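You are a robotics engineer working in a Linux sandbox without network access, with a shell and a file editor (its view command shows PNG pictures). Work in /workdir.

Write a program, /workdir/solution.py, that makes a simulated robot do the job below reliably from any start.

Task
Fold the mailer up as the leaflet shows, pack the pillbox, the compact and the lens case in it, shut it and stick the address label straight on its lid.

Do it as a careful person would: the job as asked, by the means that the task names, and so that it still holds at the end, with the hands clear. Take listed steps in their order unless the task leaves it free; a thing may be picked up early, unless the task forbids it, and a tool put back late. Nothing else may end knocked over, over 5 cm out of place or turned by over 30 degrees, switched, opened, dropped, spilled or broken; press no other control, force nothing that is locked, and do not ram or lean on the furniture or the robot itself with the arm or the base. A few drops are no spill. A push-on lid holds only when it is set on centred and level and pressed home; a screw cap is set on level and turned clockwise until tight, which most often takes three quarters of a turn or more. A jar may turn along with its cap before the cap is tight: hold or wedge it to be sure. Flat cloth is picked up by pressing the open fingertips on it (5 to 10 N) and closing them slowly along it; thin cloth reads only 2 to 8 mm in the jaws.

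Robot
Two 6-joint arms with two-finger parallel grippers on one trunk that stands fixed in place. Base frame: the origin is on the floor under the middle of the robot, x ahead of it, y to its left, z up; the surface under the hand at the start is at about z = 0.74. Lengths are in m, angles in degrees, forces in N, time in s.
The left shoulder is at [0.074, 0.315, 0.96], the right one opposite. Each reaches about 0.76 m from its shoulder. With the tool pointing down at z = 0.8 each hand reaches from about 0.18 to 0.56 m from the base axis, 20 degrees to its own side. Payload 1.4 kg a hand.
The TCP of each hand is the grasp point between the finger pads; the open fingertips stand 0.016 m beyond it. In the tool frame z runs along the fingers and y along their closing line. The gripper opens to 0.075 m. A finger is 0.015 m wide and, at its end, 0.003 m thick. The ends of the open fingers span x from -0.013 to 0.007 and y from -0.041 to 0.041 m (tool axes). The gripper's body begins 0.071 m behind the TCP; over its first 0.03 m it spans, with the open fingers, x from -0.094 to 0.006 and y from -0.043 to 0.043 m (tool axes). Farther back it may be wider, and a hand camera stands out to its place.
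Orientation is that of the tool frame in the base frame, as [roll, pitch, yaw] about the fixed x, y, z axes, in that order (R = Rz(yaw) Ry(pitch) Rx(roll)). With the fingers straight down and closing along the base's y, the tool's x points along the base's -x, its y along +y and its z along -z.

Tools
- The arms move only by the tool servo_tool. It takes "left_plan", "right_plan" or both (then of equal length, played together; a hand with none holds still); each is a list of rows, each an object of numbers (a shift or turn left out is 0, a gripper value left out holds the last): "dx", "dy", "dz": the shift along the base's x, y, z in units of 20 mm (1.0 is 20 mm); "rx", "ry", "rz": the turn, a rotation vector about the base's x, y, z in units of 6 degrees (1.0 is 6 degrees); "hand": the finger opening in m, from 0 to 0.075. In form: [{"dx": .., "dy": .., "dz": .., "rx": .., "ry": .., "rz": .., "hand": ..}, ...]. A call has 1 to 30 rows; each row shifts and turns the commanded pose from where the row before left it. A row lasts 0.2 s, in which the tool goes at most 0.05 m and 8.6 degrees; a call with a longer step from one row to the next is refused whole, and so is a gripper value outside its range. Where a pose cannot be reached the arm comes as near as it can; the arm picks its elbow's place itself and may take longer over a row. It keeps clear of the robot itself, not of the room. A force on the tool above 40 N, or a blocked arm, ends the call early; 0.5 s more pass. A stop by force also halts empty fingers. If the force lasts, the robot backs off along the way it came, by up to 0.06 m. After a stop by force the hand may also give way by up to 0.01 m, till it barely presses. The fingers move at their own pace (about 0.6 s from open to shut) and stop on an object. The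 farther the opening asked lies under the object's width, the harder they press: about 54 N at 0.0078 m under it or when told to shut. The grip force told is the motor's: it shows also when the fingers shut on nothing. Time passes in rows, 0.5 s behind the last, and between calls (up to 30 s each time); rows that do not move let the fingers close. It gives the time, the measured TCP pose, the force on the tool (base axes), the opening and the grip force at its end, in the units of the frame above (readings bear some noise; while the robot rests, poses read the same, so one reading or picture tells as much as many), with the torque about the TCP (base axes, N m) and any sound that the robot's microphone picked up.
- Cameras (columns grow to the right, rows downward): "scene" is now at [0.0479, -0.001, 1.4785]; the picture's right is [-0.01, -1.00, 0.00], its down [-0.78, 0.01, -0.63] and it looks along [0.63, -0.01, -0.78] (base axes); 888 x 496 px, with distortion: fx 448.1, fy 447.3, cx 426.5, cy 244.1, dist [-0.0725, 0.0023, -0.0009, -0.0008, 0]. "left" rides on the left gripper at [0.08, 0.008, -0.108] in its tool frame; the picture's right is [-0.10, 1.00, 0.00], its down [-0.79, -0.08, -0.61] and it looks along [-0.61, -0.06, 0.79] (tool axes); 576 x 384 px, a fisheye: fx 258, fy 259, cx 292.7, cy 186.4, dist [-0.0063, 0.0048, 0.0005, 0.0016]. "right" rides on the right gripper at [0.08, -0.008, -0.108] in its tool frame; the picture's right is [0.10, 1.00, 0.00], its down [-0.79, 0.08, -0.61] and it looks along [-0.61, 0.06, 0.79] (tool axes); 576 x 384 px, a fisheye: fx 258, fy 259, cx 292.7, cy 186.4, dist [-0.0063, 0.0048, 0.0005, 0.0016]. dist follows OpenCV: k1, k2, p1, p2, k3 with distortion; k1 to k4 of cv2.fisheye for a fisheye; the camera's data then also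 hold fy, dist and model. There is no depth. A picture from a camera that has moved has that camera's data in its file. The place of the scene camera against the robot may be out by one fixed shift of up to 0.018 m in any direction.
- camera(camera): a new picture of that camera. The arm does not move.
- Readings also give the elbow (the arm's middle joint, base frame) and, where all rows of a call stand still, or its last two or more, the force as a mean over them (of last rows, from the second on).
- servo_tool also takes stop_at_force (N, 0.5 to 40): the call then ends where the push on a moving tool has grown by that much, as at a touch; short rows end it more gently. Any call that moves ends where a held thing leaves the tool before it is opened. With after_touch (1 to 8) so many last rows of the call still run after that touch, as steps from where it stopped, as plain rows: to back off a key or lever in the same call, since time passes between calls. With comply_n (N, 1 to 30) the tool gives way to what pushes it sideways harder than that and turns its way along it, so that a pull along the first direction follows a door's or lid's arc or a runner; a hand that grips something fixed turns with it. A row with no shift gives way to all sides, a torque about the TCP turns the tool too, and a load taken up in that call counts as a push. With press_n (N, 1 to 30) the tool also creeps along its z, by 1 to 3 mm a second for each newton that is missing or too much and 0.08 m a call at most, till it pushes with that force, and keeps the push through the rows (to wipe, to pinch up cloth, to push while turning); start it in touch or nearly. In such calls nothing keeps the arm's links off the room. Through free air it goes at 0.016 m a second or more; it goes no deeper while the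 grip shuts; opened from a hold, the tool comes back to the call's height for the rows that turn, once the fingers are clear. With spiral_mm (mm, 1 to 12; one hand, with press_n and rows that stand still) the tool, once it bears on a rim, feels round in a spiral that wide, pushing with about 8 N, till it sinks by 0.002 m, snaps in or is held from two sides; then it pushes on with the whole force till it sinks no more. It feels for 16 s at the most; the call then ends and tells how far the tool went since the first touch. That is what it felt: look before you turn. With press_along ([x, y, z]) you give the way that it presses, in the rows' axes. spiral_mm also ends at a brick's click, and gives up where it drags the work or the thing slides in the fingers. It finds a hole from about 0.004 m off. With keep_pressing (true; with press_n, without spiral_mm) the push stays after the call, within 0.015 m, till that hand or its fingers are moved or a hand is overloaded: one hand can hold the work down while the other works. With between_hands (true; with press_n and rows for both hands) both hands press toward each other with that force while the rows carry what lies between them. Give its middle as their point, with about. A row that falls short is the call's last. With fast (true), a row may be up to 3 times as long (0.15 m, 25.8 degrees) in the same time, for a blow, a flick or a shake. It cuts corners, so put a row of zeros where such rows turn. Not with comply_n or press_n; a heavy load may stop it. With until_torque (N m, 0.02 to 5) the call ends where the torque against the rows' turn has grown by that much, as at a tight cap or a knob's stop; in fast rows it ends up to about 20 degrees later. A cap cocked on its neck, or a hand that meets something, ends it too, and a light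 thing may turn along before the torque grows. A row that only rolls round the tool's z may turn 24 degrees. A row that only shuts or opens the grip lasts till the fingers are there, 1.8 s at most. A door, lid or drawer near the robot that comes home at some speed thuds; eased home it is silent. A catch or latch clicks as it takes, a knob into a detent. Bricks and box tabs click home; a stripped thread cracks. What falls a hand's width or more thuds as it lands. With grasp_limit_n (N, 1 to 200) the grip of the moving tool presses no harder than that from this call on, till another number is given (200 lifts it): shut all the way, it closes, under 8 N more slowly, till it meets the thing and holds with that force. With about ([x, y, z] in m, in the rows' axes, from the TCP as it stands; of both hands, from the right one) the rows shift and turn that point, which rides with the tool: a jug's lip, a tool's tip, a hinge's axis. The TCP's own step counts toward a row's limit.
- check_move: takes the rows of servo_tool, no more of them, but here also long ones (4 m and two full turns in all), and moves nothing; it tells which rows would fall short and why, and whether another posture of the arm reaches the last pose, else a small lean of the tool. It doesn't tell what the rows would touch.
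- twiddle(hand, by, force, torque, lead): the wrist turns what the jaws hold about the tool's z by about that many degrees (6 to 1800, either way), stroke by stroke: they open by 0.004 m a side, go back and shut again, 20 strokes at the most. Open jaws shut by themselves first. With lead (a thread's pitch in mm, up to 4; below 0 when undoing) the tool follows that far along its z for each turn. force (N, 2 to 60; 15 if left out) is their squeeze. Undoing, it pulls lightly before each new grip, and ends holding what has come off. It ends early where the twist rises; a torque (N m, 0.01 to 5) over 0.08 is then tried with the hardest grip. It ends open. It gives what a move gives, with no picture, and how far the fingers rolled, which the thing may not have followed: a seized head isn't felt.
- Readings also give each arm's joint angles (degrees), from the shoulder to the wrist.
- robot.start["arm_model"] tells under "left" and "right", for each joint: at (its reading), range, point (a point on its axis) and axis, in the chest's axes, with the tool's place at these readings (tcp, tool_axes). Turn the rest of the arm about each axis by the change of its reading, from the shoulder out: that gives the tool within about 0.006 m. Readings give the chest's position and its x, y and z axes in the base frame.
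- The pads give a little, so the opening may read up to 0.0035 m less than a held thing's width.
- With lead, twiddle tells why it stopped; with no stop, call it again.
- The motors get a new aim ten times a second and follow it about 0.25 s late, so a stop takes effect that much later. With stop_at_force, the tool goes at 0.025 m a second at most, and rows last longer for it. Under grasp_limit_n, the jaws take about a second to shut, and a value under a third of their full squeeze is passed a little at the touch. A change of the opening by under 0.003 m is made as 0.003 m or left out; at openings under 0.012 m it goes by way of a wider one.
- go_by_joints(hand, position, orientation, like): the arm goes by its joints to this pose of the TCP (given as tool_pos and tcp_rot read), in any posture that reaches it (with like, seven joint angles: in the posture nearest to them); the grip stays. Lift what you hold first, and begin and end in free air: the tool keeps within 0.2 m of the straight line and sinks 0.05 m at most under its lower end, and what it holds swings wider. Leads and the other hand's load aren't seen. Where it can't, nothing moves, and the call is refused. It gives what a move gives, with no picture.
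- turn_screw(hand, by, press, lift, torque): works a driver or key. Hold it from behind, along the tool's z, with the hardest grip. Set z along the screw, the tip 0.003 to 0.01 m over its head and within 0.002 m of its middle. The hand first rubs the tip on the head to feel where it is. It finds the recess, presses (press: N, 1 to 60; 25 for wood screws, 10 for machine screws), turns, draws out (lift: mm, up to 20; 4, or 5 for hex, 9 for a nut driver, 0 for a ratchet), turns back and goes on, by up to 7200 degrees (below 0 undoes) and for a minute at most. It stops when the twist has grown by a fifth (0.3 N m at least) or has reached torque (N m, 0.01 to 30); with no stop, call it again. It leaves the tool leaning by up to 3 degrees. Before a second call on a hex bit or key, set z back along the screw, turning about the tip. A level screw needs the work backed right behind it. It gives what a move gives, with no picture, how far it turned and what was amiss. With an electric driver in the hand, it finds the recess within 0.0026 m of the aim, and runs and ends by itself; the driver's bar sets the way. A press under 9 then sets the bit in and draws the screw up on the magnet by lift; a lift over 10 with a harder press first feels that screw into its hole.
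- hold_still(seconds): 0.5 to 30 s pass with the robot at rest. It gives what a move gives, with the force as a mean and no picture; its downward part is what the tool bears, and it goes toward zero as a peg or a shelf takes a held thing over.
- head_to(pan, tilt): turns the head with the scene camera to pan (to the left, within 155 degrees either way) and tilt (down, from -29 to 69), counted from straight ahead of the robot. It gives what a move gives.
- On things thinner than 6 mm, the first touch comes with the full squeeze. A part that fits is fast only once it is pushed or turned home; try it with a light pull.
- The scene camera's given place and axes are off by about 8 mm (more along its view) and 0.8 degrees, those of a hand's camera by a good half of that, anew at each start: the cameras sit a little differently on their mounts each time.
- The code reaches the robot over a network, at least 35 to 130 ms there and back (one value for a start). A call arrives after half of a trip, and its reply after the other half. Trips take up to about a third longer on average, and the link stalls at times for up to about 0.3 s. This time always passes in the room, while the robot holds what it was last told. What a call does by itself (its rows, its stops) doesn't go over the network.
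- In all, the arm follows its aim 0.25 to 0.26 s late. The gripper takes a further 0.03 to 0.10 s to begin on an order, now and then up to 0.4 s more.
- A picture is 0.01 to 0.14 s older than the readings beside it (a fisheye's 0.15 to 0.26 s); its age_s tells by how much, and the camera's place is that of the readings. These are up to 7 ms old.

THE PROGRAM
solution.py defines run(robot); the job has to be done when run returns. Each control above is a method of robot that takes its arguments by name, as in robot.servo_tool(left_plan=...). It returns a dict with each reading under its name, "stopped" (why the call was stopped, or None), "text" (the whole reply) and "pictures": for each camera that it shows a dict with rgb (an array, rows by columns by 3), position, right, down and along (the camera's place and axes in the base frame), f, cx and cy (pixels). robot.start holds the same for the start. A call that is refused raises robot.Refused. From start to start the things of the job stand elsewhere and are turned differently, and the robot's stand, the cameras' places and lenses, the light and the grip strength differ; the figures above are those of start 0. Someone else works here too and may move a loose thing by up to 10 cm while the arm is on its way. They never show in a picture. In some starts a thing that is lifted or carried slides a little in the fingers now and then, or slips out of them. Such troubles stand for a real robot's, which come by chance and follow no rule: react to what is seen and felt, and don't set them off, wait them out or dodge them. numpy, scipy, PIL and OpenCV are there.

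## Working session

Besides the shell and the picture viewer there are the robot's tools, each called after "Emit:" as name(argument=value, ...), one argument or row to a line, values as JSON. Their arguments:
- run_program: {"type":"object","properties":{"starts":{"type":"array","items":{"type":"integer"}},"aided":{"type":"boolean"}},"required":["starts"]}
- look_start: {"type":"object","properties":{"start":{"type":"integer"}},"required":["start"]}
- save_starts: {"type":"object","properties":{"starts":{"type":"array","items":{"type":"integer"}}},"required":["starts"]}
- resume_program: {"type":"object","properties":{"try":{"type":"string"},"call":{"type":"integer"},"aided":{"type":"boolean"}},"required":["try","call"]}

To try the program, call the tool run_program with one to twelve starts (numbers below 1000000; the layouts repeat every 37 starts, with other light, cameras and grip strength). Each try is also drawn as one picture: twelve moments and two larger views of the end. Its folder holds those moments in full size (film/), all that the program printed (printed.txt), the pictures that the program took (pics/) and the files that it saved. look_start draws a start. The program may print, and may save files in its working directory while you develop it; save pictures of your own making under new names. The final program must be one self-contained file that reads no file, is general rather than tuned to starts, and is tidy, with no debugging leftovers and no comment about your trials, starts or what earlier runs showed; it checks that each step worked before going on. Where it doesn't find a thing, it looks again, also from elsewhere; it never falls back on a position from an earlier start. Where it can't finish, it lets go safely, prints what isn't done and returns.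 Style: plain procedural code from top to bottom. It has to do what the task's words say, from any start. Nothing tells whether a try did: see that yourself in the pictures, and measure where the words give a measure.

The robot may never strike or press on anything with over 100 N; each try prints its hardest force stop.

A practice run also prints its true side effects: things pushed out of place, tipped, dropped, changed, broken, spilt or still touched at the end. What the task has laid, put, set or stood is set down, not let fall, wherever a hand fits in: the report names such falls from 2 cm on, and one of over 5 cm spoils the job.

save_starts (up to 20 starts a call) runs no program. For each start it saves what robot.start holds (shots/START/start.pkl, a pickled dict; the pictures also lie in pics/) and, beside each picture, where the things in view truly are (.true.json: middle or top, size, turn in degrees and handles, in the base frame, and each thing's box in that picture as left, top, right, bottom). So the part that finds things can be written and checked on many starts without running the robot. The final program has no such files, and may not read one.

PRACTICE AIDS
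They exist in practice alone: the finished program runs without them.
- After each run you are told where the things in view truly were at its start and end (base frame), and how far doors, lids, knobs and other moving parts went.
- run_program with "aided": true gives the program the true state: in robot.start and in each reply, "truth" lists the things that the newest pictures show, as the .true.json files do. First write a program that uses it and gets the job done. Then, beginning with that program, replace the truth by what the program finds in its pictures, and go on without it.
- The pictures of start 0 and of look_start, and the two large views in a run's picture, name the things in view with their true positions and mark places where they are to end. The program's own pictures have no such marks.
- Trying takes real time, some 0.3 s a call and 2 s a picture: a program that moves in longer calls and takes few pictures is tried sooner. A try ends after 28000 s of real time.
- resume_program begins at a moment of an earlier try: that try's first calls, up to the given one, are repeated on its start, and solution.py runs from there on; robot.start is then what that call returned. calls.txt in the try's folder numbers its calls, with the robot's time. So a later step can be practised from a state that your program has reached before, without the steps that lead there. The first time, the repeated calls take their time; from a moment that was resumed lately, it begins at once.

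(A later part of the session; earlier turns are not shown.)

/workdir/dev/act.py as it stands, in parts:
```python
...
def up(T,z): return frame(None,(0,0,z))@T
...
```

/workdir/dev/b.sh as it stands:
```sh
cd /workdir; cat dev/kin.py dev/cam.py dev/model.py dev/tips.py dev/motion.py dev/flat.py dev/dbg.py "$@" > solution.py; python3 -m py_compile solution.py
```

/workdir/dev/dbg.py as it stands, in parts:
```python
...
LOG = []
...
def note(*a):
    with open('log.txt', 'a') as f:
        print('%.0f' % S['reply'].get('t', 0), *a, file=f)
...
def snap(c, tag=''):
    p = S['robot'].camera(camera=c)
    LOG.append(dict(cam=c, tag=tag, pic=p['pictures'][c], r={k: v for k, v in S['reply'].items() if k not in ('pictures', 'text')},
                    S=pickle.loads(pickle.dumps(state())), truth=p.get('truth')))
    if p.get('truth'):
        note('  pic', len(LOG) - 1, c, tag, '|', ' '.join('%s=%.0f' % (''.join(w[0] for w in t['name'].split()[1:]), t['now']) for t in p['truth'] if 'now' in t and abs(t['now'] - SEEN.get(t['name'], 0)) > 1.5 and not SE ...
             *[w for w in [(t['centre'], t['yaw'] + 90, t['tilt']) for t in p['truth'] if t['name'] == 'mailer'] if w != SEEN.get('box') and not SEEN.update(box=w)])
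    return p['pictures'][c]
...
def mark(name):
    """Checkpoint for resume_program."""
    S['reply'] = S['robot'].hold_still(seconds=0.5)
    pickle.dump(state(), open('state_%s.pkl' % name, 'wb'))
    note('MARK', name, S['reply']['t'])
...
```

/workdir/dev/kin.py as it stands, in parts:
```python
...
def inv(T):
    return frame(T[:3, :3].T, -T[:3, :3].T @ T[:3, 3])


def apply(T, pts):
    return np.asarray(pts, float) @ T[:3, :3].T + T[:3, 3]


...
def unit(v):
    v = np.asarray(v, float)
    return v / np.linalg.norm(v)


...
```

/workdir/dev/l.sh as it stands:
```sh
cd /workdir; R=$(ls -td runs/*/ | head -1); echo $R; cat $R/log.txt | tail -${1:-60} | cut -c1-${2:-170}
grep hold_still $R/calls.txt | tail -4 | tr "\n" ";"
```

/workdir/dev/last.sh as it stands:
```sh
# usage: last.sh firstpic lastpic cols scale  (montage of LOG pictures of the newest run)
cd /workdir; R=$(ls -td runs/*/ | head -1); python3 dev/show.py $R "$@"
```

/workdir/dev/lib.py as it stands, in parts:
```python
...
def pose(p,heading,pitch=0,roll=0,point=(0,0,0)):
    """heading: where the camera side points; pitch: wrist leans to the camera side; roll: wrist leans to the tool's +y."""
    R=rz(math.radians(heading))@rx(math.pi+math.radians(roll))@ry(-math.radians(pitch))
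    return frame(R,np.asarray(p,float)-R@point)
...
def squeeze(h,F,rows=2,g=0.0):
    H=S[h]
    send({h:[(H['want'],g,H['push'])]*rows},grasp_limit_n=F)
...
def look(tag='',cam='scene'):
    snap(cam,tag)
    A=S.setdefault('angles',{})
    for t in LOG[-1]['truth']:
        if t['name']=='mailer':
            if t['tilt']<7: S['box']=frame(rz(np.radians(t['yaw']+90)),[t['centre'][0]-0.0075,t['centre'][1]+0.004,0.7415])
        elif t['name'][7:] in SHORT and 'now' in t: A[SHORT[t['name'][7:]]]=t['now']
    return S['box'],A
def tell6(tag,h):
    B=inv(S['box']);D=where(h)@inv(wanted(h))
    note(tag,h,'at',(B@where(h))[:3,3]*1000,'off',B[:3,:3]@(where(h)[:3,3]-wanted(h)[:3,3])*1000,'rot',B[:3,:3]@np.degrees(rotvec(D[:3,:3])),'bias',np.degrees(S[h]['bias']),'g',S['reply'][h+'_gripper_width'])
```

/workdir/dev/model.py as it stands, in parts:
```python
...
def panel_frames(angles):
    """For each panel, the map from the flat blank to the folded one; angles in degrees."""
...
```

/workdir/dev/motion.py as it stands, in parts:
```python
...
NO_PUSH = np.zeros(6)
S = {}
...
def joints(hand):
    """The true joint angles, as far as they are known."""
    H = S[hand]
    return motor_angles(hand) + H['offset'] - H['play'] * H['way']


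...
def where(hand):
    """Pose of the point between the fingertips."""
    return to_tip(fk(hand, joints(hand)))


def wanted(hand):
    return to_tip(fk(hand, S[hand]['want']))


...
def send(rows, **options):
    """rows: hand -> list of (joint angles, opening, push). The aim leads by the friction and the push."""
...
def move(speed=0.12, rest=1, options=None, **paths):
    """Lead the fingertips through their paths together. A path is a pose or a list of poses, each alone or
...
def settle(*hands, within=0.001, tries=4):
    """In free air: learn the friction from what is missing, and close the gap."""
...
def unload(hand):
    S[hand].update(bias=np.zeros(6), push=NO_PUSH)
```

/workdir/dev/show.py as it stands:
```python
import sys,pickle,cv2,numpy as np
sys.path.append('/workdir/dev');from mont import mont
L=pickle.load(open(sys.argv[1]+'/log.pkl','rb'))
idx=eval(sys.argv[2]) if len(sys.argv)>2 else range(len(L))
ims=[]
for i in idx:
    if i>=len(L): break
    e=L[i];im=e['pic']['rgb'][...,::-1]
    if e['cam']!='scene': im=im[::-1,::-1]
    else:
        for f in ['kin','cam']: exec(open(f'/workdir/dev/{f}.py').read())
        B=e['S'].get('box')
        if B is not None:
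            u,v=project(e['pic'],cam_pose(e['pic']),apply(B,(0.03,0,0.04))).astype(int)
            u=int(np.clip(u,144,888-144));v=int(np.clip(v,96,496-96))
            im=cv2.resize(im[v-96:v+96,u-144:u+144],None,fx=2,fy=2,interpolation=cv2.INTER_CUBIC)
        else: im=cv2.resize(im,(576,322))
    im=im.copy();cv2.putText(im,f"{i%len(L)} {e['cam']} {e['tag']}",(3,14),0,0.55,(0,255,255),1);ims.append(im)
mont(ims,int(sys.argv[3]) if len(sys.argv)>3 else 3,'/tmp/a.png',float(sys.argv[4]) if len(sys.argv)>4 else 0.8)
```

Emit:
resume_program(
  try="041_start0",
  call=323,
  aided=true,
)

```text
start 0: the program ran to its end; ended at 548 s after 31 calls; force stops 2, the hardest at 71 N; side effects: lp box left front ear is still touched; lp box left back ear is still touched; lp box right inner is still touched; lp box left side is still touched; picture: runs/042_start0/film.png
truly, at the start (base frame, m): mailer middle [0.463, 0.016, 0.741], turned -89.0 degrees; pillbox middle [0.403, 0.433, 0.759], turned 62.0 degrees; mailer inside top [0.467, 0.016, 0.743], turned -89.0 degrees; compact middle [0.474, 0.395, 0.758], turned 62.0 degrees; lens case middle [0.544, 0.357, 0.758], turned 62.0 degrees; address label middle [0.436, -0.342, 0.815], turned -82.0 degrees; label feeder middle [0.474, -0.336, 0.777], turned -82.0 degrees; mailer right inner wall middle [0.466, -0.173, 0.741], turned to 0.0 degrees (shut 90.0, open 0.0); mailer right wall top middle [0.465, -0.139, 0.741], turned to 0.0 degrees (shut 90.0, open 0.0); mailer right front ear middle [0.378, -0.095, 0.741], turned to -0.0 degrees (shut 90.0, open 0.0); lost property board middle [0.478, 0.392, 0.745], turned 62.0 degrees; mailer right outer wall middle [0.465, -0.104, 0.741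], turned to -0.0 degrees (shut 90.0, open 0.0)
truly, at the end (base frame, m): mailer middle [0.44, -0.01, 0.742], turned -90.0 degrees; mailer inside top [0.444, -0.01, 0.744], turned -90.0 degrees; compact middle [0.474, 0.395, 0.758], turned 62.0 degrees; lens case middle [0.544, 0.357, 0.758], turned 62.0 degrees; address label middle [0.436, -0.342, 0.815], turned -82.0 degrees; mailer right wall top middle [0.44, -0.097, 0.808], turned to 38.7 degrees (shut 90.0, open 0.0); mailer right inner wall middle [0.44, -0.08, 0.783], turned to 113.9 degrees (shut 90.0, open 0.0); mailer right outer wall middle [0.44, -0.099, 0.774], turned to 89.0 degrees (shut 90.0, open 0.0); mailer left outer wall middle [0.44, 0.11, 0.742], turned to -0.0 degrees (shut 90.0, open 0.0); mailer left back ear middle [0.475, 0.077, 0.774], turned to 85.4 degrees (shut 90.0, open 0.0); mailer left front ear middle [0.404, 0.078, 0.775], turned to 83.8 degrees (shut 90.0, open 0.0); mailer right back ear middle [0.475, -0.095, 0.775], turned to 89.4 degrees (shut 90.0, open 0.0); mailer right front ear middle [0.404, -0.095, 0.776], turned to 89.3 degrees (shut 90.0, open 0.0); mailer left wall top middle [0.44, 0.145, 0.742], turned to 1.1 degrees (shut 90.0, open 0.0); mailer left inner wall middle [0.44, 0.17, 0.763], turned to 42.8 degrees (shut 90.0, open 0.0); mailer right lid wing middle [0.508, -0.11, 0.86], turned to 1.2 degrees (shut 90.0, open 0.0)
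truly, parts that move: mailer right inner wall turns from 90 (shut) to 0 (open) degrees: 0 at the start, 0 to 133.4 on the way, 113.9 at the end; mailer right wall top turns from 90 (shut) to 0 (open) degrees: 0 at the start, 0 to 49.8 on the way, 38.7 at the end; mailer right front ear turns from 90 (shut) to 0 (open) degrees: -0 at the start, -0 to 107.7 on the way, 89.3 at the end; mailer right outer wall turns from 90 (shut) to 0 (open) degrees: -0 at the start, -0.1 to 90.4 on the way, 89 at the end; mailer left inner wall turns from 90 (shut) to 0 (open) degrees: 43.4 at the start, 42.8 to 43.4 on the way, 42.8 at the end; mailer left front ear turns from 90 (shut) to 0 (open) degrees: 76.6 at the start, 76.5 to 90.9 on the way, 83.8 at the end; mailer left wall top turns from 90 (shut) to 0 (open) degrees: 1.3 at the start, 1.1 to 1.3 on the way, 1.1 at the end; mailer left outer wall turns from 90 (shut) to 0 (open) degrees: 0.6 at the start, -0.5 to 1.5 on the way, -0 at the end
```

```bash
cd /workdir; sh dev/l.sh 60 200 | sed 's/bias.*g / g /' | grep -v '| *$'; sh dev/last.sh "range(1,13)" 4 0.55
```

```text
runs/042_start0/
515   pic 0 scene  | lbe=85 lfe=83 liw=43 bw=85 fw=82 riw=41 ([0.438, -0.012, 0.743], 0.0, 1)
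526 side right at [  10.4 -131.7   59.5] off [ 7.8  2.2 -2.9] rot [ 0.8  0.3 -1.9]  g 0.0617
526   pic 1 right side | riw=94 rwt=10 row=34 rbe=81 rfe=73 ([0.439, -0.012, 0.744], 0.0, 1)
528 side right at [   6.8 -112.3   50.7] off [ 5.3  0.2 -8.3] rot [-0.3  0.8 -2.2]  g 0.0587
528   pic 2 right side | riw=110
530 side right at [ 15.2 -96.7  52.3] off [13.6 -9.8 -5.3] rot [-1.  -0.1 -3.2]  g 0.0425
530   pic 3 right side | riw=115 rwt=3 row=54 rbe=94 rfe=108 ([0.443, -0.009, 0.743], 2.0, 1)
532 side right at [  8.5 -70.7  57.6] off [13.6  3.1  0. ] rot [ 0.2 -2.2 -0.9]  g 0.045
532   pic 4 right side | rwt=5 riw=93 row=90 rbe=90 rfe=90 ([0.443, -0.008, 0.743], 3.0, 1)
534 MARK raised 533.5
535 vee right at [  5.9 -73.8  51.5] off [12.6  2.8  1.7] rot [ 0.9 -1.5 -1.3]  g 0.0423
535   pic 6 right vee | rwt=7 riw=103 ([0.443, -0.008, 0.743], 2.0, 1)
537 vee right at [  7.2 -75.6  46.4] off [12.6  3.   2.1] rot [ 0.3 -1.6 -0.7]  g 0.0328
537   pic 7 right vee | rwt=9 riw=121
540 SAID stopped in row 8 (right hand): the held thing left the tool; the commanded pose is now the measured one
540 STOPPED stopped in row 8 (right hand): the held thing left the tool; the commanded pose is now the measured one
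540 vee right at [  7.1 -78.9  43.6] off [0. 0. 0.] rot [0. 0. 0.]  g 0.0222
540   pic 8 right vee | rwt=15 riw=133
542 pinched right at [  3.7 -87.5  41.3] off [-3.4 -8.6 -2.3] rot [-2.2  0.9  0.7]  g 0.011
542   pic 9 right pinched | rwt=46 riw=126 ([0.441, -0.009, 0.742], 0.0, 0)
543 MARK pinched 543.2
545 pushed right at [  2.5 -88.5  36.8] off [ -9.3 -10.9  -6.7] rot [-3.   2.1  1.2]  g 0.0105
545   pic 11 right pushed | rwt=49 ([0.44, -0.01, 0.742], 0.0, 0)
548   pic 12 right open | rwt=39 riw=114
315 507.8 s hold_still;323 515.1 s hold_still;339 533.5 s hold_still;349 543.2 s hold_still;
```

View /tmp/a.png

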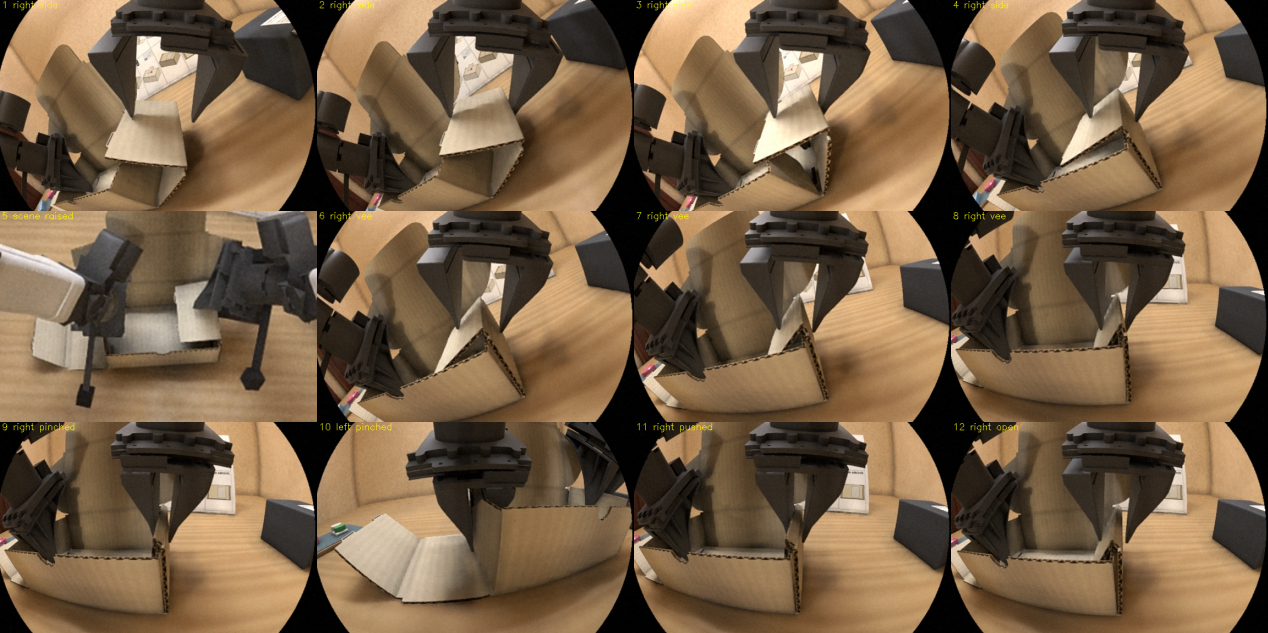

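```bash
cd /workdir; cat > dev/exp27.py <<'E'
FROM='042_start0/state_pinched'
def work():
    B,A=look()
    h,o='right','left';s=-1
    def at(X,z,pitch,g=None,f=0):
        T=B@pose((X,s*0.0845,z),180,pitch,0);F=np.array((0,0,-f))
        return (T,g,np.r_[F,np.cross(T[:3,:3]@(0.006,0,-0.071),F)])
    unload(h);move(**{h:[(None,0.016)]},rest=2)
    move(**{h:[at(0.01,0.038,38),at(0.028,0.03,46)]},speed=0.04);settle(h);tell6('pitched',h);look('pitched',h)
    for z,f in ((0.02,0),(0.013,4),(0.01,12),(0.008,20),(0.006,27)):
        move(**{h:at(0.028,z,46,None,f)},speed=0.02,rest=3);tell6('down',h);note(S['reply'][h+'_ft_force']);look('down',h)
    look('side',o)
    mark('pressed')
    squeeze(h,20,3);tell6('pinched',h);look('pinched',h)
    move(**{h:[(None,0.016)]},rest=2)
    unload(h);move(**{h:at(0.028,0.03,46)},speed=0.03);move(**{h:[(None,0.04)]},rest=3);look('open',h)
E
sh dev/b.sh dev/lib.py dev/act.py dev/paths.py dev/exp27.py; rm /tmp/a.png
```

```text
(no output)
```

Emit:
resume_program(
  try="042_start0",
  call=349,
  aided=true,
)

```text
start 0: the program ran to its end; ended at 569 s after 26 calls; force stops 0; side effects: lp box left front ear is still touched; lp box left back ear is still touched; lp box right inner is still touched; picture: runs/043_start0/film.png
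truly, at the start (base frame, m): mailer middle [0.463, 0.016, 0.741], turned -89.0 degrees; pillbox middle [0.403, 0.433, 0.759], turned 62.0 degrees; mailer inside top [0.467, 0.016, 0.743], turned -89.0 degrees; compact middle [0.474, 0.395, 0.758], turned 62.0 degrees; lens case middle [0.544, 0.357, 0.758], turned 62.0 degrees; address label middle [0.436, -0.342, 0.815], turned -82.0 degrees; label feeder middle [0.474, -0.336, 0.777], turned -82.0 degrees; mailer right inner wall middle [0.466, -0.173, 0.741], turned to 0.0 degrees (shut 90.0, open 0.0); mailer right wall top middle [0.465, -0.139, 0.741], turned to 0.0 degrees (shut 90.0, open 0.0); mailer right front ear middle [0.378, -0.095, 0.741], turned to -0.0 degrees (shut 90.0, open 0.0); lost property board middle [0.478, 0.392, 0.745], turned 62.0 degrees; mailer right outer wall middle [0.465, -0.104, 0.741], turned to -0.0 degrees (shut 90.0, open 0.0)
truly, at the end (base frame, m): mailer middle [0.442, -0.011, 0.743], turned -89.0 degrees; mailer inside top [0.446, -0.011, 0.744], turned -89.0 degrees; compact middle [0.474, 0.395, 0.758], turned 62.0 degrees; lens case middle [0.544, 0.357, 0.758], turned 62.0 degrees; address label middle [0.436, -0.342, 0.815], turned -82.0 degrees; mailer right back ear middle [0.478, -0.095, 0.777], turned to 89.2 degrees (shut 90.0, open 0.0); mailer right inner wall middle [0.443, -0.079, 0.785], turned to 99.3 degrees (shut 90.0, open 0.0); mailer right outer wall middle [0.443, -0.1, 0.776], turned to 88.2 degrees (shut 90.0, open 0.0); mailer right wall top middle [0.443, -0.098, 0.809], turned to 51.4 degrees (shut 90.0, open 0.0); mailer left outer wall middle [0.44, 0.109, 0.742], turned to 0.9 degrees (shut 90.0, open 0.0); mailer left back ear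 middle [0.476, 0.077, 0.774], turned to 85.7 degrees (shut 90.0, open 0.0); mailer left front ear middle [0.405, 0.076, 0.775], turned to 84.2 degrees (shut 90.0, open 0.0); mailer right front ear middle [0.407, -0.096, 0.777], turned to 89.1 degrees (shut 90.0, open 0.0); mailer left wall top middle [0.44, 0.144, 0.742], turned to 1.0 degrees (shut 90.0, open 0.0); mailer right lid wing middle [0.512, -0.109, 0.862], turned to 1.1 degrees (shut 90.0, open 0.0); mailer left inner wall middle [0.44, 0.169, 0.763], turned to 42.8 degrees (shut 90.0, open 0.0)
truly, parts that move: mailer right inner wall turns from 90 (shut) to 0 (open) degrees: 0 at the start, 0 to 133.4 on the way, 99.3 at the end; mailer right wall top turns from 90 (shut) to 0 (open) degrees: 0 at the start, 0 to 71.7 on the way, 51.4 at the end; mailer right front ear turns from 90 (shut) to 0 (open) degrees: -0 at the start, -0 to 107.7 on the way, 89.1 at the end; mailer right outer wall turns from 90 (shut) to 0 (open) degrees: -0 at the start, -0.1 to 90.4 on the way, 88.2 at the end; mailer left outer wall turns from 90 (shut) to 0 (open) degrees: 1.1 at the start, -0.2 to 1.5 on the way, 0.9 at the end; mailer left back ear turns from 90 (shut) to 0 (open) degrees: 85.1 at the start, 85 to 87.4 on the way, 85.7 at the end; mailer left front ear turns from 90 (shut) to 0 (open) degrees: 83.4 at the start, 82.8 to 84.4 on the way, 84.2 at the end; mailer left wall top turns from 90 (shut) to 0 (open) degrees: 1.1 at the start, 1 to 1.1 on the way, 1 at the end
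```

```bash
cd /workdir; sh dev/l.sh 60 200 | sed 's/bias.*g / g /' | grep -v '| *$'; sh dev/last.sh "[1,3,6,7,8,9]" 3 0.7
```

```text
runs/043_start0/
543   pic 0 scene  | rwt=48 riw=125 row=90 lbe=85 lfe=83 rbe=90 rfe=90 liw=43 ([0.441, -0.01, 0.742], 0.0, 0)
552 pitched right at [ 28.6 -85.7  31.2] off [ 0.6 -1.2  1.2] rot [-0.2  0.   0.1]  g 0.016
552   pic 1 right pitched | riw=123 rwt=46 bw=84 ([0.442, -0.011, 0.742], 1.0, 1)
553 down right at [ 29.  -84.8  23.9] off [ 3.4 -0.8  3.9] rot [-0.3 -0.8 -0. ]  g 0.016
553 [-1.0, -0.1, 5.5]
553   pic 2 right down | rwt=48 ([0.442, -0.01, 0.742], 1.0, 0)
555 down right at [ 29.  -85.6  18.1] off [ 3.5 -0.6  5.1] rot [-0.5 -1.  -0.2]  g 0.0158
555 [-0.1, 0.2, 11.9]
555   pic 3 right down | rwt=50 ([0.442, -0.01, 0.741], 1.0, 0)
557 down right at [ 28.4 -85.7  15.7] off [ 2.8 -0.7  5.7] rot [-0.7 -1.1 -0.2]  g 0.0158
557 [-2.2, 2.5, 21.1]
557   pic 4 right down | riw=113 rwt=60 ([0.442, -0.01, 0.742], 1.0, 0)
558 down right at [ 24.3 -87.9   9.8] off [-1.2 -2.9  1.8] rot [-1.4 -0.5 -0.1]  g 0.0158
558 [-2.6, 0.9, 26.0]
558   pic 5 right down | riw=107 rwt=66 ([0.442, -0.01, 0.741], 1.0, 0)
560 down right at [ 21.5 -88.6   5.8] off [-4.  -3.7 -0.2] rot [-1.7  0.1  0. ]  g 0.0158
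560 [-5.0, 2.0, 33.3]
560   pic 6 right down | riw=104 rwt=69
561 MARK pressed 561.2
563 pinched right at [ 21.6 -89.2   5.6] off [-3.9 -4.2 -0.4] rot [-1.9 -0.   0. ]  g 0.0135
569   pic 9 right open | riw=99 row=88 rwt=51 ([0.442, -0.011, 0.743], 1.0, 1)
323 515.1 s hold_still;339 533.5 s hold_still;349 543.2 s hold_still;369 561.2 s hold_still;
```

View /tmp/a.png

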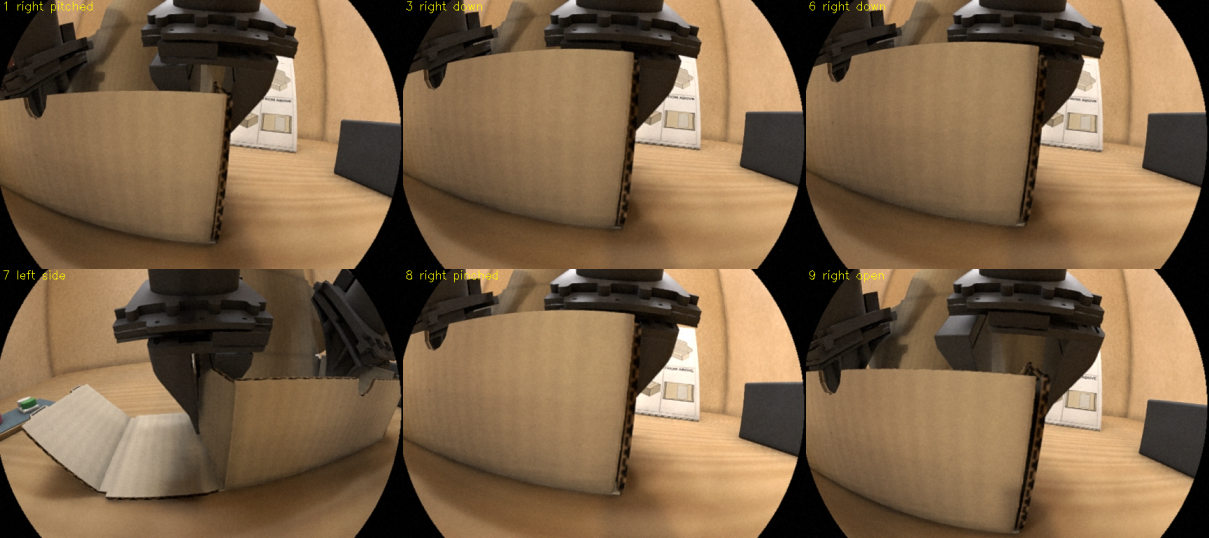

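```bash
cd /workdir; cat > dev/exp28.py <<'E'
FROM='042_start0/state_pinched'
def work():
    B,A=look()
    h,o='right','left';s=-1
    def at(X,z,pitch,g=None,f=0):
        T=B@pose((X,s*0.0845,z),180,pitch,0);F=np.array((0,0,-f))
        return (T,g,np.r_[F,np.cross(T[:3,:3]@(0.006,0,-0.071),F)])
    def show(tag):
        snap(h,tag);t={x['name'][7:]:x.get('now') for x in LOG[-1]['truth']}
        note('>>',tag,'z %.1f'%((inv(B)@where(h))[2,3]*1000),S['reply'][h+'_ft_force'],S['reply'][h+'_gripper_width'],S['reply'][h+'_grip_force'],[t.get(k) for k in ('right outer wall','right wall top','right inner wall','front wall','back wall')])
    unload(h);move(**{h:[(None,0.016)]},rest=2)
    move(**{h:[at(0.0,0.03,30),at(0.0,0.012,30)]},speed=0.04);settle(h);show('low')
    squeeze(h,200,4);show('low pinch')
    move(**{h:[(None,0.014)]},rest=2)
    move(**{h:[at(0.01,0.025,38),at(0.028,0.022,46)]},speed=0.04);settle(h);show('pitched')
    mark('pitched')
    for f in (0,6,12,18,24):
        move(**{h:at(0.028,0.02,46,None,f)},speed=0.02,rest=3);show('press %d'%f)
        squeeze(h,200,4);show('pinch')
        if f<24: move(**{h:[(None,0.013)]},rest=3)
    mark('pressed')
    unload(h);move(**{h:[(None,None)]},rest=3);move(**{h:[(None,0.016)]},rest=2)
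    move(**{h:at(0.028,0.03,46)},speed=0.03);move(**{h:[(None,0.04)]},rest=3);show('open')
E
sh dev/b.sh dev/lib.py dev/act.py dev/paths.py dev/exp28.py; rm /tmp/a.png
```

```text
(no output)
```

Emit:
resume_program(
  try="042_start0",
  call=349,
  aided=true,
)

```text
start 0: the program ran to its end; ended at 595 s after 46 calls; force stops 0; side effects: lp box left front ear is still touched; lp box left back ear is still touched; lp box right inner is still touched; picture: runs/044_start0/film.png
truly, at the start (base frame, m): mailer middle [0.463, 0.016, 0.741], turned -89.0 degrees; pillbox middle [0.403, 0.433, 0.759], turned 62.0 degrees; mailer inside top [0.467, 0.016, 0.743], turned -89.0 degrees; compact middle [0.474, 0.395, 0.758], turned 62.0 degrees; lens case middle [0.544, 0.357, 0.758], turned 62.0 degrees; address label middle [0.436, -0.342, 0.815], turned -82.0 degrees; label feeder middle [0.474, -0.336, 0.777], turned -82.0 degrees; mailer right inner wall middle [0.466, -0.173, 0.741], turned to 0.0 degrees (shut 90.0, open 0.0); mailer right wall top middle [0.465, -0.139, 0.741], turned to 0.0 degrees (shut 90.0, open 0.0); mailer right front ear middle [0.378, -0.095, 0.741], turned to -0.0 degrees (shut 90.0, open 0.0); lost property board middle [0.478, 0.392, 0.745], turned 62.0 degrees; mailer right outer wall middle [0.465, -0.104, 0.741], turned to -0.0 degrees (shut 90.0, open 0.0)
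truly, at the end (base frame, m): mailer middle [0.441, -0.008, 0.742], turned -90.0 degrees; mailer inside top [0.445, -0.008, 0.743], turned -90.0 degrees; compact middle [0.474, 0.395, 0.758], turned 62.0 degrees; lens case middle [0.544, 0.357, 0.758], turned 62.0 degrees; address label middle [0.436, -0.342, 0.815], turned -82.0 degrees; mailer right inner wall middle [0.442, -0.077, 0.782], turned to 100.9 degrees (shut 90.0, open 0.0); mailer right outer wall middle [0.442, -0.097, 0.774], turned to 88.3 degrees (shut 90.0, open 0.0); mailer right back ear middle [0.477, -0.093, 0.775], turned to 89.2 degrees (shut 90.0, open 0.0); mailer right wall top middle [0.442, -0.095, 0.807], turned to 51.8 degrees (shut 90.0, open 0.0); mailer left back ear middle [0.476, 0.079, 0.774], turned to 86.2 degrees (shut 90.0, open 0.0); mailer left outer wall middle [0.441, 0.112, 0.742], turned to 0.8 degrees (shut 90.0, open 0.0); mailer left front ear middle [0.405, 0.079, 0.775], turned to 85.1 degrees (shut 90.0, open 0.0); mailer right front ear middle [0.406, -0.093, 0.775], turned to 89.2 degrees (shut 90.0, open 0.0); mailer left wall top middle [0.44, 0.147, 0.742], turned to 1.0 degrees (shut 90.0, open 0.0); mailer left inner wall middle [0.44, 0.173, 0.764], turned to 42.8 degrees (shut 90.0, open 0.0); mailer back wall middle [0.501, -0.007, 0.773], turned to 83.6 degrees (shut 90.0, open 0.0)
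truly, parts that move: mailer right inner wall turns from 90 (shut) to 0 (open) degrees: 0 at the start, 0 to 125 on the way, 100.9 at the end; mailer right wall top turns from 90 (shut) to 0 (open) degrees: 0 at the start, 0 to 70.2 on the way, 51.8 at the end; mailer right front ear turns from 90 (shut) to 0 (open) degrees: -0 at the start, -0 to 90.3 on the way, 89.2 at the end; mailer right outer wall turns from 90 (shut) to 0 (open) degrees: -0 at the start, -0 to 90.5 on the way, 88.3 at the end; mailer left outer wall turns from 90 (shut) to 0 (open) degrees: -0.2 at the start, -0.2 to 1.1 on the way, 0.8 at the end; mailer left back ear turns from 90 (shut) to 0 (open) degrees: 85 at the start, 85 to 87.3 on the way, 86.2 at the end; mailer left front ear turns from 90 (shut) to 0 (open) degrees: 83.3 at the start, 83.3 to 86.3 on the way, 85.1 at the end; mailer right back ear turns from 90 (shut) to 0 (open) degrees: 89.9 at the start, 89.2 to 90 on the way, 89.2 at the end
```

```bash
cd /workdir; sh dev/l.sh 60 200 | grep -v '  pic'
```

```text
runs/044_start0/
550 SAID stopped in row 2 (right hand): the held thing left the tool; the commanded pose is now the measured one
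550 STOPPED stopped in row 2 (right hand): the held thing left the tool; the commanded pose is now the measured one
550 >> low z 13.2 [1.1, 0.3, 0.0] 0.016 1.3 [90.4, 49.7, 122.2, None, 83.9]
551 >> low pinch z 12.9 [-2.1, -0.4, 0.5] 0.0083 50.7 [90.5, 57.1, 122.3, None, 84.0]
561 >> pitched z 20.9 [-1.9, 1.6, 5.6] 0.014 1.6 [90.3, 53.0, 120.5, None, 83.6]
562 MARK pitched 562.5
564 >> press 0 z 20.3 [-3.0, -1.5, 6.3] 0.014 1.1 [90.3, 52.9, 120.5, None, 83.6]
566 >> pinch z 20.0 [0.0, 0.5, 6.2] 0.0083 40.2 [90.4, 57.6, 121.8, None, 83.7]
570 >> press 6 z 15.8 [-0.8, 1.2, 10.9] 0.0112 1.1 [90.3, 58.4, 118.9, None, 83.6]
571 >> pinch z 15.8 [1.0, 1.4, 11.6] 0.0083 53.2 [90.4, 60.2, 119.5, None, 83.6]
574 >> press 12 z 14.6 [-0.3, -0.3, 15.2] 0.0135 0.4 [90.2, 61.8, 113.4, None, 83.6]
576 >> pinch z 14.2 [-2.4, -0.5, 16.2] 0.0085 54.3 [90.1, 65.3, 114.6, None, 83.6]
580 >> press 18 z 12.4 [0.2, 0.1, 20.6] 0.0115 4.0 [90.0, 69.3, 107.7, None, 83.6]
582 >> pinch z 12.6 [-1.7, -0.8, 21.0] 0.0085 54.3 [90.0, 68.5, 111.5, None, 83.6]
585 >> press 24 z 8.0 [-2.8, -0.7, 26.4] 0.013 0.5 [89.6, 70.2, 105.3, None, 83.6]
587 >> pinch z 8.5 [-3.2, -1.0, 25.8] 0.0085 45.6 [90.0, 68.7, 111.3, None, 83.5]
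588 MARK pressed 588.0
595 >> open z 30.3 [0.7, -1.2, -4.8] 0.0398 0.5 [88.3, 51.8, 100.9, None, 83.6]
339 533.5 s hold_still;349 543.2 s hold_still;365 562.5 s hold_still;390 588.0 s hold_still;
```

```bash
cd /workdir; cat > dev/exp29.py <<'E'
FROM='044_start0/state_pitched'
def work():
    B,A=look()
    h,o='right','left';s=-1
    def at(X,z,pitch,g=None,f=0):
        T=B@pose((X,s*0.0845,z),180,pitch,0);F=np.array((0,0,-f))
        return (T,g,np.r_[F,np.cross(T[:3,:3]@(0.006,0,-0.071),F)])
    def show(tag):
        snap(h,tag);t={x['name'][7:]:x.get('now') for x in LOG[-1]['truth']}
        note('>>',tag,'z %.1f'%((inv(B)@where(h))[2,3]*1000),S['reply'][h+'_ft_force'],S['reply'][h+'_gripper_width'],S['reply'][h+'_grip_force'],[t.get(k) for k in ('right outer wall','right wall top','right inner wall','front wall','back wall')])
    squeeze(h,9,6);show('light')
    for f in (8,16,22,28):
        move(**{h:at(0.028,0.02,46,None,f)},speed=0.02,rest=4);show('press %d'%f)
    mark('pressed')
    unload(o);move(**{o:[(None,None)]},rest=3);move(**{o:[(None,0.03)]},rest=3);move(**{o:up(wanted(o),0.1)});show('let go')
    move(**{o:B@pose((-0.02,0.06,0.085),110,22,0)});settle(o);snap(o,'look')
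    move(**{o:B@pose((-0.02,0.045,0.05),95,15,0)});settle(o);snap(o,'look');show('later')
    note([(x['name'],x.get('now')) for x in LOG[-2]['truth']])
E
sh dev/b.sh dev/lib.py dev/act.py dev/paths.py dev/exp29.py; rm /tmp/a.png
```

```text
rm: cannot remove '/tmp/a.png': No such file or directory
```

Emit:
resume_program(
  try="044_start0",
  call=365,
  aided=true,
)

```text
start 0: the program ran to its end; ended at 592 s after 29 calls; force stops 0; side effects: lp box right side is still touched; lp box right inner is still touched; picture: runs/045_start0/film.png
truly, at the start (base frame, m): mailer middle [0.463, 0.016, 0.741], turned -89.0 degrees; pillbox middle [0.403, 0.433, 0.759], turned 62.0 degrees; mailer inside top [0.467, 0.016, 0.743], turned -89.0 degrees; compact middle [0.474, 0.395, 0.758], turned 62.0 degrees; lens case middle [0.544, 0.357, 0.758], turned 62.0 degrees; address label middle [0.436, -0.342, 0.815], turned -82.0 degrees; label feeder middle [0.474, -0.336, 0.777], turned -82.0 degrees; mailer right inner wall middle [0.466, -0.173, 0.741], turned to 0.0 degrees (shut 90.0, open 0.0); mailer right wall top middle [0.465, -0.139, 0.741], turned to 0.0 degrees (shut 90.0, open 0.0); mailer right front ear middle [0.378, -0.095, 0.741], turned to -0.0 degrees (shut 90.0, open 0.0); lost property board middle [0.478, 0.392, 0.745], turned 62.0 degrees; mailer right outer wall middle [0.465, -0.104, 0.741], turned to -0.0 degrees (shut 90.0, open 0.0)
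truly, at the end (base frame, m): mailer middle [0.452, -0.007, 0.742], turned -93.0 degrees; pillbox middle [0.403, 0.433, 0.759], turned 62.0 degrees; mailer inside top [0.456, -0.007, 0.743], turned -93.0 degrees; mailer right outer wall middle [0.448, -0.095, 0.773], turned to 90.3 degrees (shut 90.0, open 0.0); mailer right inner wall middle [0.448, -0.089, 0.777], turned to 118.3 degrees (shut 90.0, open 0.0); mailer right back ear middle [0.483, -0.093, 0.774], turned to 89.9 degrees (shut 90.0, open 0.0); mailer lid middle [0.523, -0.01, 0.859], turned to -1.6 degrees (shut 90.0, open 0.0); mailer right front ear middle [0.412, -0.09, 0.775], turned to 89.9 degrees (shut 90.0, open 0.0); mailer tuck flap middle [0.535, -0.011, 0.94], turned to 0.1 degrees (shut 90.0, open 0.0); mailer back wall middle [0.512, -0.009, 0.773], turned to 83.5 degrees (shut 90.0, open 0.0); mailer right lid wing middle [0.518, -0.11, 0.859], turned to 1.1 degrees (shut 90.0, open 0.0); mailer left lid wing middle [0.528, 0.09, 0.859], turned to -0.5 degrees (shut 90.0, open 0.0); mailer front wall middle [0.391, -0.004, 0.772], turned to 81.7 degrees (shut 90.0, open 0.0); mailer left back ear middle [0.492, 0.082, 0.774], turned to 78.0 degrees (shut 90.0, open 0.0); mailer left front ear middle [0.419, 0.085, 0.775], turned to 76.6 degrees (shut 90.0, open 0.0); mailer left outer wall middle [0.457, 0.113, 0.742], turned to 0.3 degrees (shut 90.0, open 0.0)
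truly, parts that move: mailer right inner wall turns from 90 (shut) to 0 (open) degrees: 0 at the start, 0 to 125 on the way, 118.3 at the end; mailer right wall top turns from 90 (shut) to 0 (open) degrees: 0 at the start, 0 to 61.2 on the way, 61.2 at the end; mailer right front ear turns from 90 (shut) to 0 (open) degrees: -0 at the start, -0 to 90 on the way, 89.9 at the end; mailer right outer wall turns from 90 (shut) to 0 (open) degrees: -0 at the start, -0 to 90.5 on the way, 90.3 at the end; mailer left outer wall turns from 90 (shut) to 0 (open) degrees: -0.2 at the start, -0.2 to 1.1 on the way, 0.3 at the end; mailer left back ear turns from 90 (shut) to 0 (open) degrees: 85 at the start, 78 to 101.2 on the way, 78 at the end; mailer left front ear turns from 90 (shut) to 0 (open) degrees: 83.3 at the start, 76.6 to 89 on the way, 76.6 at the end; mailer right back ear turns from 90 (shut) to 0 (open) degrees: 89.9 at the start, 89.8 to 90 on the way, 89.9 at the end
```

```bash
cd /workdir; sh dev/l.sh 60 400 | grep -v '  pic'; sh dev/last.sh "[7,8]" 2 1.3
```

```text
runs/045_start0/
566 >> light z 20.4 [-1.0, -0.6, 5.9] 0.0085 29.6 [90.4, 58.7, 120.8, None, 83.6]
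567 >> press 8 z 18.4 [-6.2, -4.0, 12.9] 0.0085 29.9 [90.4, 59.3, 120.2, None, 83.7]
569 >> press 16 z 16.7 [-9.5, -4.8, 21.5] 0.0085 29.7 [90.4, 60.1, 119.5, None, 83.7]
571 >> press 22 z 14.1 [-8.8, -3.6, 25.4] 0.0085 29.7 [90.4, 60.3, 119.3, None, 83.7]
572 >> press 28 z 9.1 [-7.7, -1.7, 29.5] 0.0085 29.7 [90.4, 60.5, 119.1, None, 83.6]
574 MARK pressed 573.7
579 >> let go z 9.2 [-5.4, -0.8, 25.3] 0.0085 30.2 [90.4, 61.0, 118.7, 81.6, 83.6]
592 >> later z 9.8 [-5.3, -0.5, 24.6] 0.0085 30.2 [90.3, None, 118.3, 81.7, 83.5]
592 [('mailer', None), ('mailer inside', None), ('mailer right outer wall', 90.3), ('mailer right inner wall', 118.3), ('mailer right back ear', 89.9), ('mailer lid', -1.6), ('mailer right front ear', 89.9), ('mailer tuck flap', 0.1), ('mailer back wall', 83.5), ('mailer right lid wing', 1.1), ('mailer left lid wing', -0.5), ('mailer front wall', 81.7), ('mailer left back ear', 78.0), ('mailer lef
339 533.5 s hold_still;349 543.2 s hold_still;365 562.5 s hold_still;377 573.7 s hold_still;
```

View /tmp/a.png

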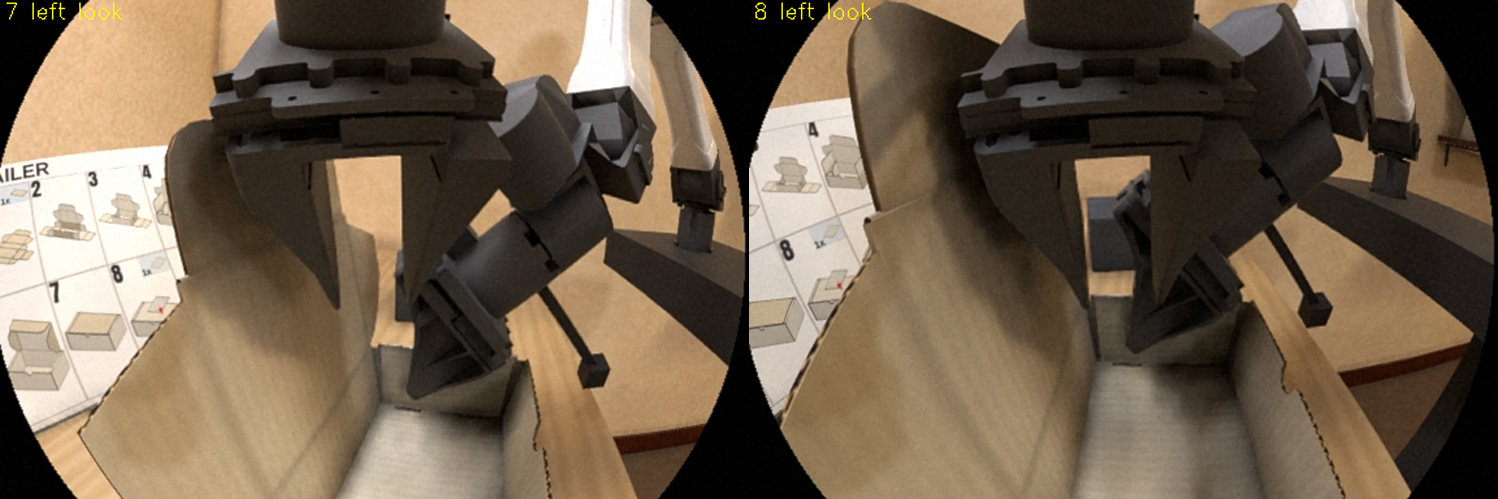

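```bash
cd /workdir; cat >> dev/act.py <<'E'
def relax(h,g=None):
    H=S[h];unload(h);H['way']=np.zeros(6);H['want']=joints(h)
    send({h:[(H['want'],H['grip'],NO_PUSH)]*3})
    if g is not None: send({h:[(H['want'],g,NO_PUSH)]*3},grasp_limit_n=200)
E
cat > dev/exp30.py <<'E'
FROM='045_start0/state_pressed'
def work():
    B,A=look()
    h,o='right','left';s=-1
    def at(X,z,pitch,g=None,f=0):
        T=B@pose((X,s*0.0845,z),180,pitch,0);F=np.array((0,0,-f))
        return (T,g,np.r_[F,np.cross(T[:3,:3]@(0.006,0,-0.071),F)])
    def show(tag,c=h):
        snap(c,tag);t={x['name'][7:]:x.get('now') for x in LOG[-1]['truth']}
        note('>>',tag,'z %.1f'%((inv(B)@where(h))[2,3]*1000),S['reply'][h+'_ft_force'],S['reply'][h+'_gripper_width'],S['reply'][h+'_grip_force'],[t.get(k) for k in ('right outer wall','right wall top','right inner wall','front wall','back wall')])
    def ear(which,al,f,g=0.0):
        x=1 if which=='back' else -1;n='left %s ear'%which
        F=panel_frames({which:al,n:90})[n];p=apply(F,(x*0.085,0.127,0))
        return (B@pose(p,180,32+x*(al-88),0,(0.002,0,-0.003)),g,B[:3,:3]@unit((-0.6*x,0,-1))*f)
    move(**{h:at(0.028,0.02,46,None,10)},speed=0.02,rest=2)
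    relax(o,0.03)
    for which,al in (('back',83.6),('front',81.7)):
        move(left=ear(which,al,0,0.03),speed=0.05);settle(o);squeeze(o,200,3)
        move(left=[ear(which,88,10),ear(which,92,20)],speed=0.02,rest=4);tell6(which,o);show(which)
        move(left=ear(which,90,0),speed=0.05,rest=2);relax(o,0.03)
    move(left=up(wanted(o),0.1));show('free');show('free','scene')
    mark('upright')
    move(**{h:[at(0.028,0.02,46,None,16)]},speed=0.02,rest=3)
    send({h:[(S[h]['want'],0.0115,S[h]['push'])]*4},grasp_limit_n=200);show('loose')
    for f in (22,28):
        move(**{h:at(0.028,0.02,46,0.0115,f)},speed=0.02,rest=4);show('press %d'%f)
    squeeze(h,200,4);show('pinch')
    mark('pressed')
    move(**{h:at(0.028,0.02,46,None,0)},speed=0.02,rest=3);relax(h,0.016)
    move(**{h:at(0.028,0.03,46)},speed=0.03);move(**{h:[(None,0.04)]},rest=3);show('open');show('open','scene')
E
sh dev/b.sh dev/lib.py dev/act.py dev/paths.py dev/exp30.py; rm /tmp/a.png
```

```text
(no output)
```

Emit:
resume_program(
  try="045_start0",
  call=377,
  aided=true,
)

```text
start 0: the program ran to its end; ended at 629 s after 47 calls; force stops 0; side effects: lp box flap is still touched; lp box right side is still touched; lp box right inner is still touched; picture: runs/046_start0/film.png
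truly, at the start (base frame, m): mailer middle [0.463, 0.016, 0.741], turned -89.0 degrees; pillbox middle [0.403, 0.433, 0.759], turned 62.0 degrees; mailer inside top [0.467, 0.016, 0.743], turned -89.0 degrees; compact middle [0.474, 0.395, 0.758], turned 62.0 degrees; lens case middle [0.544, 0.357, 0.758], turned 62.0 degrees; address label middle [0.436, -0.342, 0.815], turned -82.0 degrees; label feeder middle [0.474, -0.336, 0.777], turned -82.0 degrees; mailer right inner wall middle [0.466, -0.173, 0.741], turned to 0.0 degrees (shut 90.0, open 0.0); mailer right wall top middle [0.465, -0.139, 0.741], turned to 0.0 degrees (shut 90.0, open 0.0); mailer right front ear middle [0.378, -0.095, 0.741], turned to -0.0 degrees (shut 90.0, open 0.0); lost property board middle [0.478, 0.392, 0.745], turned 62.0 degrees; mailer right outer wall middle [0.465, -0.104, 0.741], turned to -0.0 degrees (shut 90.0, open 0.0)
truly, at the end (base frame, m): mailer middle [0.444, -0.017, 0.742], turned -95.0 degrees; pillbox middle [0.403, 0.433, 0.759], turned 62.0 degrees; mailer inside top [0.448, -0.017, 0.743], turned -95.0 degrees; compact middle [0.474, 0.395, 0.758], turned 62.0 degrees; lens case middle [0.544, 0.357, 0.758], turned 62.0 degrees; address label middle [0.436, -0.342, 0.815], turned -82.0 degrees; mailer right inner wall middle [0.439, -0.084, 0.785], turned to 97.5 degrees (shut 90.0, open 0.0); mailer right outer wall middle [0.437, -0.106, 0.774], turned to 87.9 degrees (shut 90.0, open 0.0); mailer right back ear middle [0.473, -0.105, 0.776], turned to 89.0 degrees (shut 90.0, open 0.0); mailer right wall top middle [0.437, -0.104, 0.807], turned to 48.3 degrees (shut 90.0, open 0.0); mailer tuck flap middle [0.536, -0.024, 0.939], turned to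 0.2 degrees (shut 90.0, open 0.0); mailer right front ear middle [0.401, -0.099, 0.775], turned to 89.1 degrees (shut 90.0, open 0.0); mailer back wall middle [0.505, -0.022, 0.773], turned to 81.0 degrees (shut 90.0, open 0.0); mailer right lid wing middle [0.512, -0.123, 0.858], turned to 1.1 degrees (shut 90.0, open 0.0); mailer front wall middle [0.384, -0.012, 0.773], turned to 82.4 degrees (shut 90.0, open 0.0); mailer lid middle [0.521, -0.023, 0.858], turned to -1.5 degrees (shut 90.0, open 0.0)
truly, parts that move: mailer right inner wall turns from 90 (shut) to 0 (open) degrees: 0 at the start, 0 to 120.8 on the way, 97.5 at the end; mailer right wall top turns from 90 (shut) to 0 (open) degrees: 0 at the start, 0 to 69.2 on the way, 48.3 at the end; mailer right front ear turns from 90 (shut) to 0 (open) degrees: -0 at the start, -0 to 90 on the way, 89.1 at the end; mailer right outer wall turns from 90 (shut) to 0 (open) degrees: -0 at the start, -0 to 90.4 on the way, 87.9 at the end; mailer right back ear turns from 90 (shut) to 0 (open) degrees: 89.9 at the start, 89 to 90 on the way, 89 at the end; mailer left back ear turns from 90 (shut) to 0 (open) degrees: 86.7 at the start, 75.7 to 101.8 on the way, 75.7 at the end; mailer left outer wall turns from 90 (shut) to 0 (open) degrees: 0.8 at the start, 0.2 to 0.8 on the way, 0.2 at the end; mailer left front ear turns from 90 (shut) to 0 (open) degrees: 85.5 at the start, 5.8 to 89.4 on the way, 28.5 at the end
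```

```bash
cd /workdir; sh dev/l.sh 60 200 | grep -v '  pic'
```

```text
runs/046_start0/
588 back left at [-25.9  96.5  30.2] off [-42.8  11.5   4.4] rot [ 2.5  7.4 -2.6] bias [0. 0. 0. 0. 0. 0.] g 0.0
588 >> back z 17.6 [-3.6, -1.8, 10.2] 0.0085 30.2 [90.4, 60.4, 119.2, 81.6, 83.5]
604 front left at [44.1 79.6 41.4] off [54.5 -5.4 16.1] rot [ -2.  -11.4   4.6] bias [0. 0. 0. 0. 0. 0.] g 0.0
604 >> front z 17.5 [-2.3, -1.7, 9.9] 0.0085 29.9 [90.4, 60.5, 119.1, None, 83.2]
610 >> free z 17.5 [-2.5, -1.4, 10.0] 0.0085 29.4 [90.4, 60.5, 119.1, 81.6, 83.1]
610 >> free z 17.5 [-2.5, -1.4, 10.0] 0.0085 29.4 [90.4, 60.5, 119.1, 81.6, 83.1]
612 MARK upright 611.9
615 >> loose z 14.2 [-0.5, 0.7, 13.8] 0.0115 0.2 [90.1, 64.4, 113.8, 81.9, 82.0]
616 >> press 22 z 12.2 [-1.4, -1.7, 20.3] 0.0115 0.3 [90.0, 67.1, 111.3, 82.1, 82.1]
618 >> press 28 z 7.9 [-1.4, 0.4, 23.1] 0.0115 0.1 [90.0, 69.2, 109.2, 82.4, 82.4]
620 >> pinch z 7.8 [-2.1, -1.1, 23.4] 0.0085 54.3 [90.4, 68.7, 111.3, 82.5, 82.5]
621 MARK pressed 621.2
629 >> open z 29.6 [5.3, 4.1, -4.4] 0.0398 0.7 [87.9, 48.3, 97.5, 82.4, 81.0]
629 >> open z 29.6 [5.3, 4.1, -4.4] 0.0398 0.7 [87.9, 48.3, 97.5, 82.4, 81.0]
365 562.5 s hold_still;377 573.7 s hold_still;407 611.9 s hold_still;417 621.2 s hold_still;
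```

```bash
cd /workdir; python3 - <<'E'
s=open('dev/exp30.py').read()
s=s.replace("""        move(left=ear(which,al,0,0.03),speed=0.05);settle(o);squeeze(o,200,3)
""","""        B,A=look('before');move(left=ear(which,al,0,0.03),speed=0.05);settle(o);squeeze(o,200,3);snap(o,'grip');tell6('grip',o)
        if S['reply']['left_gripper_width']<0.001: return
""").replace("(x*0.085,0.127,0)","(x*0.082,0.12,0)").replace("move(left=up(wanted(o),0.1));show('free')","move(left=up(wanted(o),0.1));B,A=look();show('free')")
open('dev/exp30.py','w').write(s)
E
sh dev/b.sh dev/lib.py dev/act.py dev/paths.py dev/exp30.py; rm /tmp/a.png
```

```text
rm: cannot remove '/tmp/a.png': No such file or directory
```

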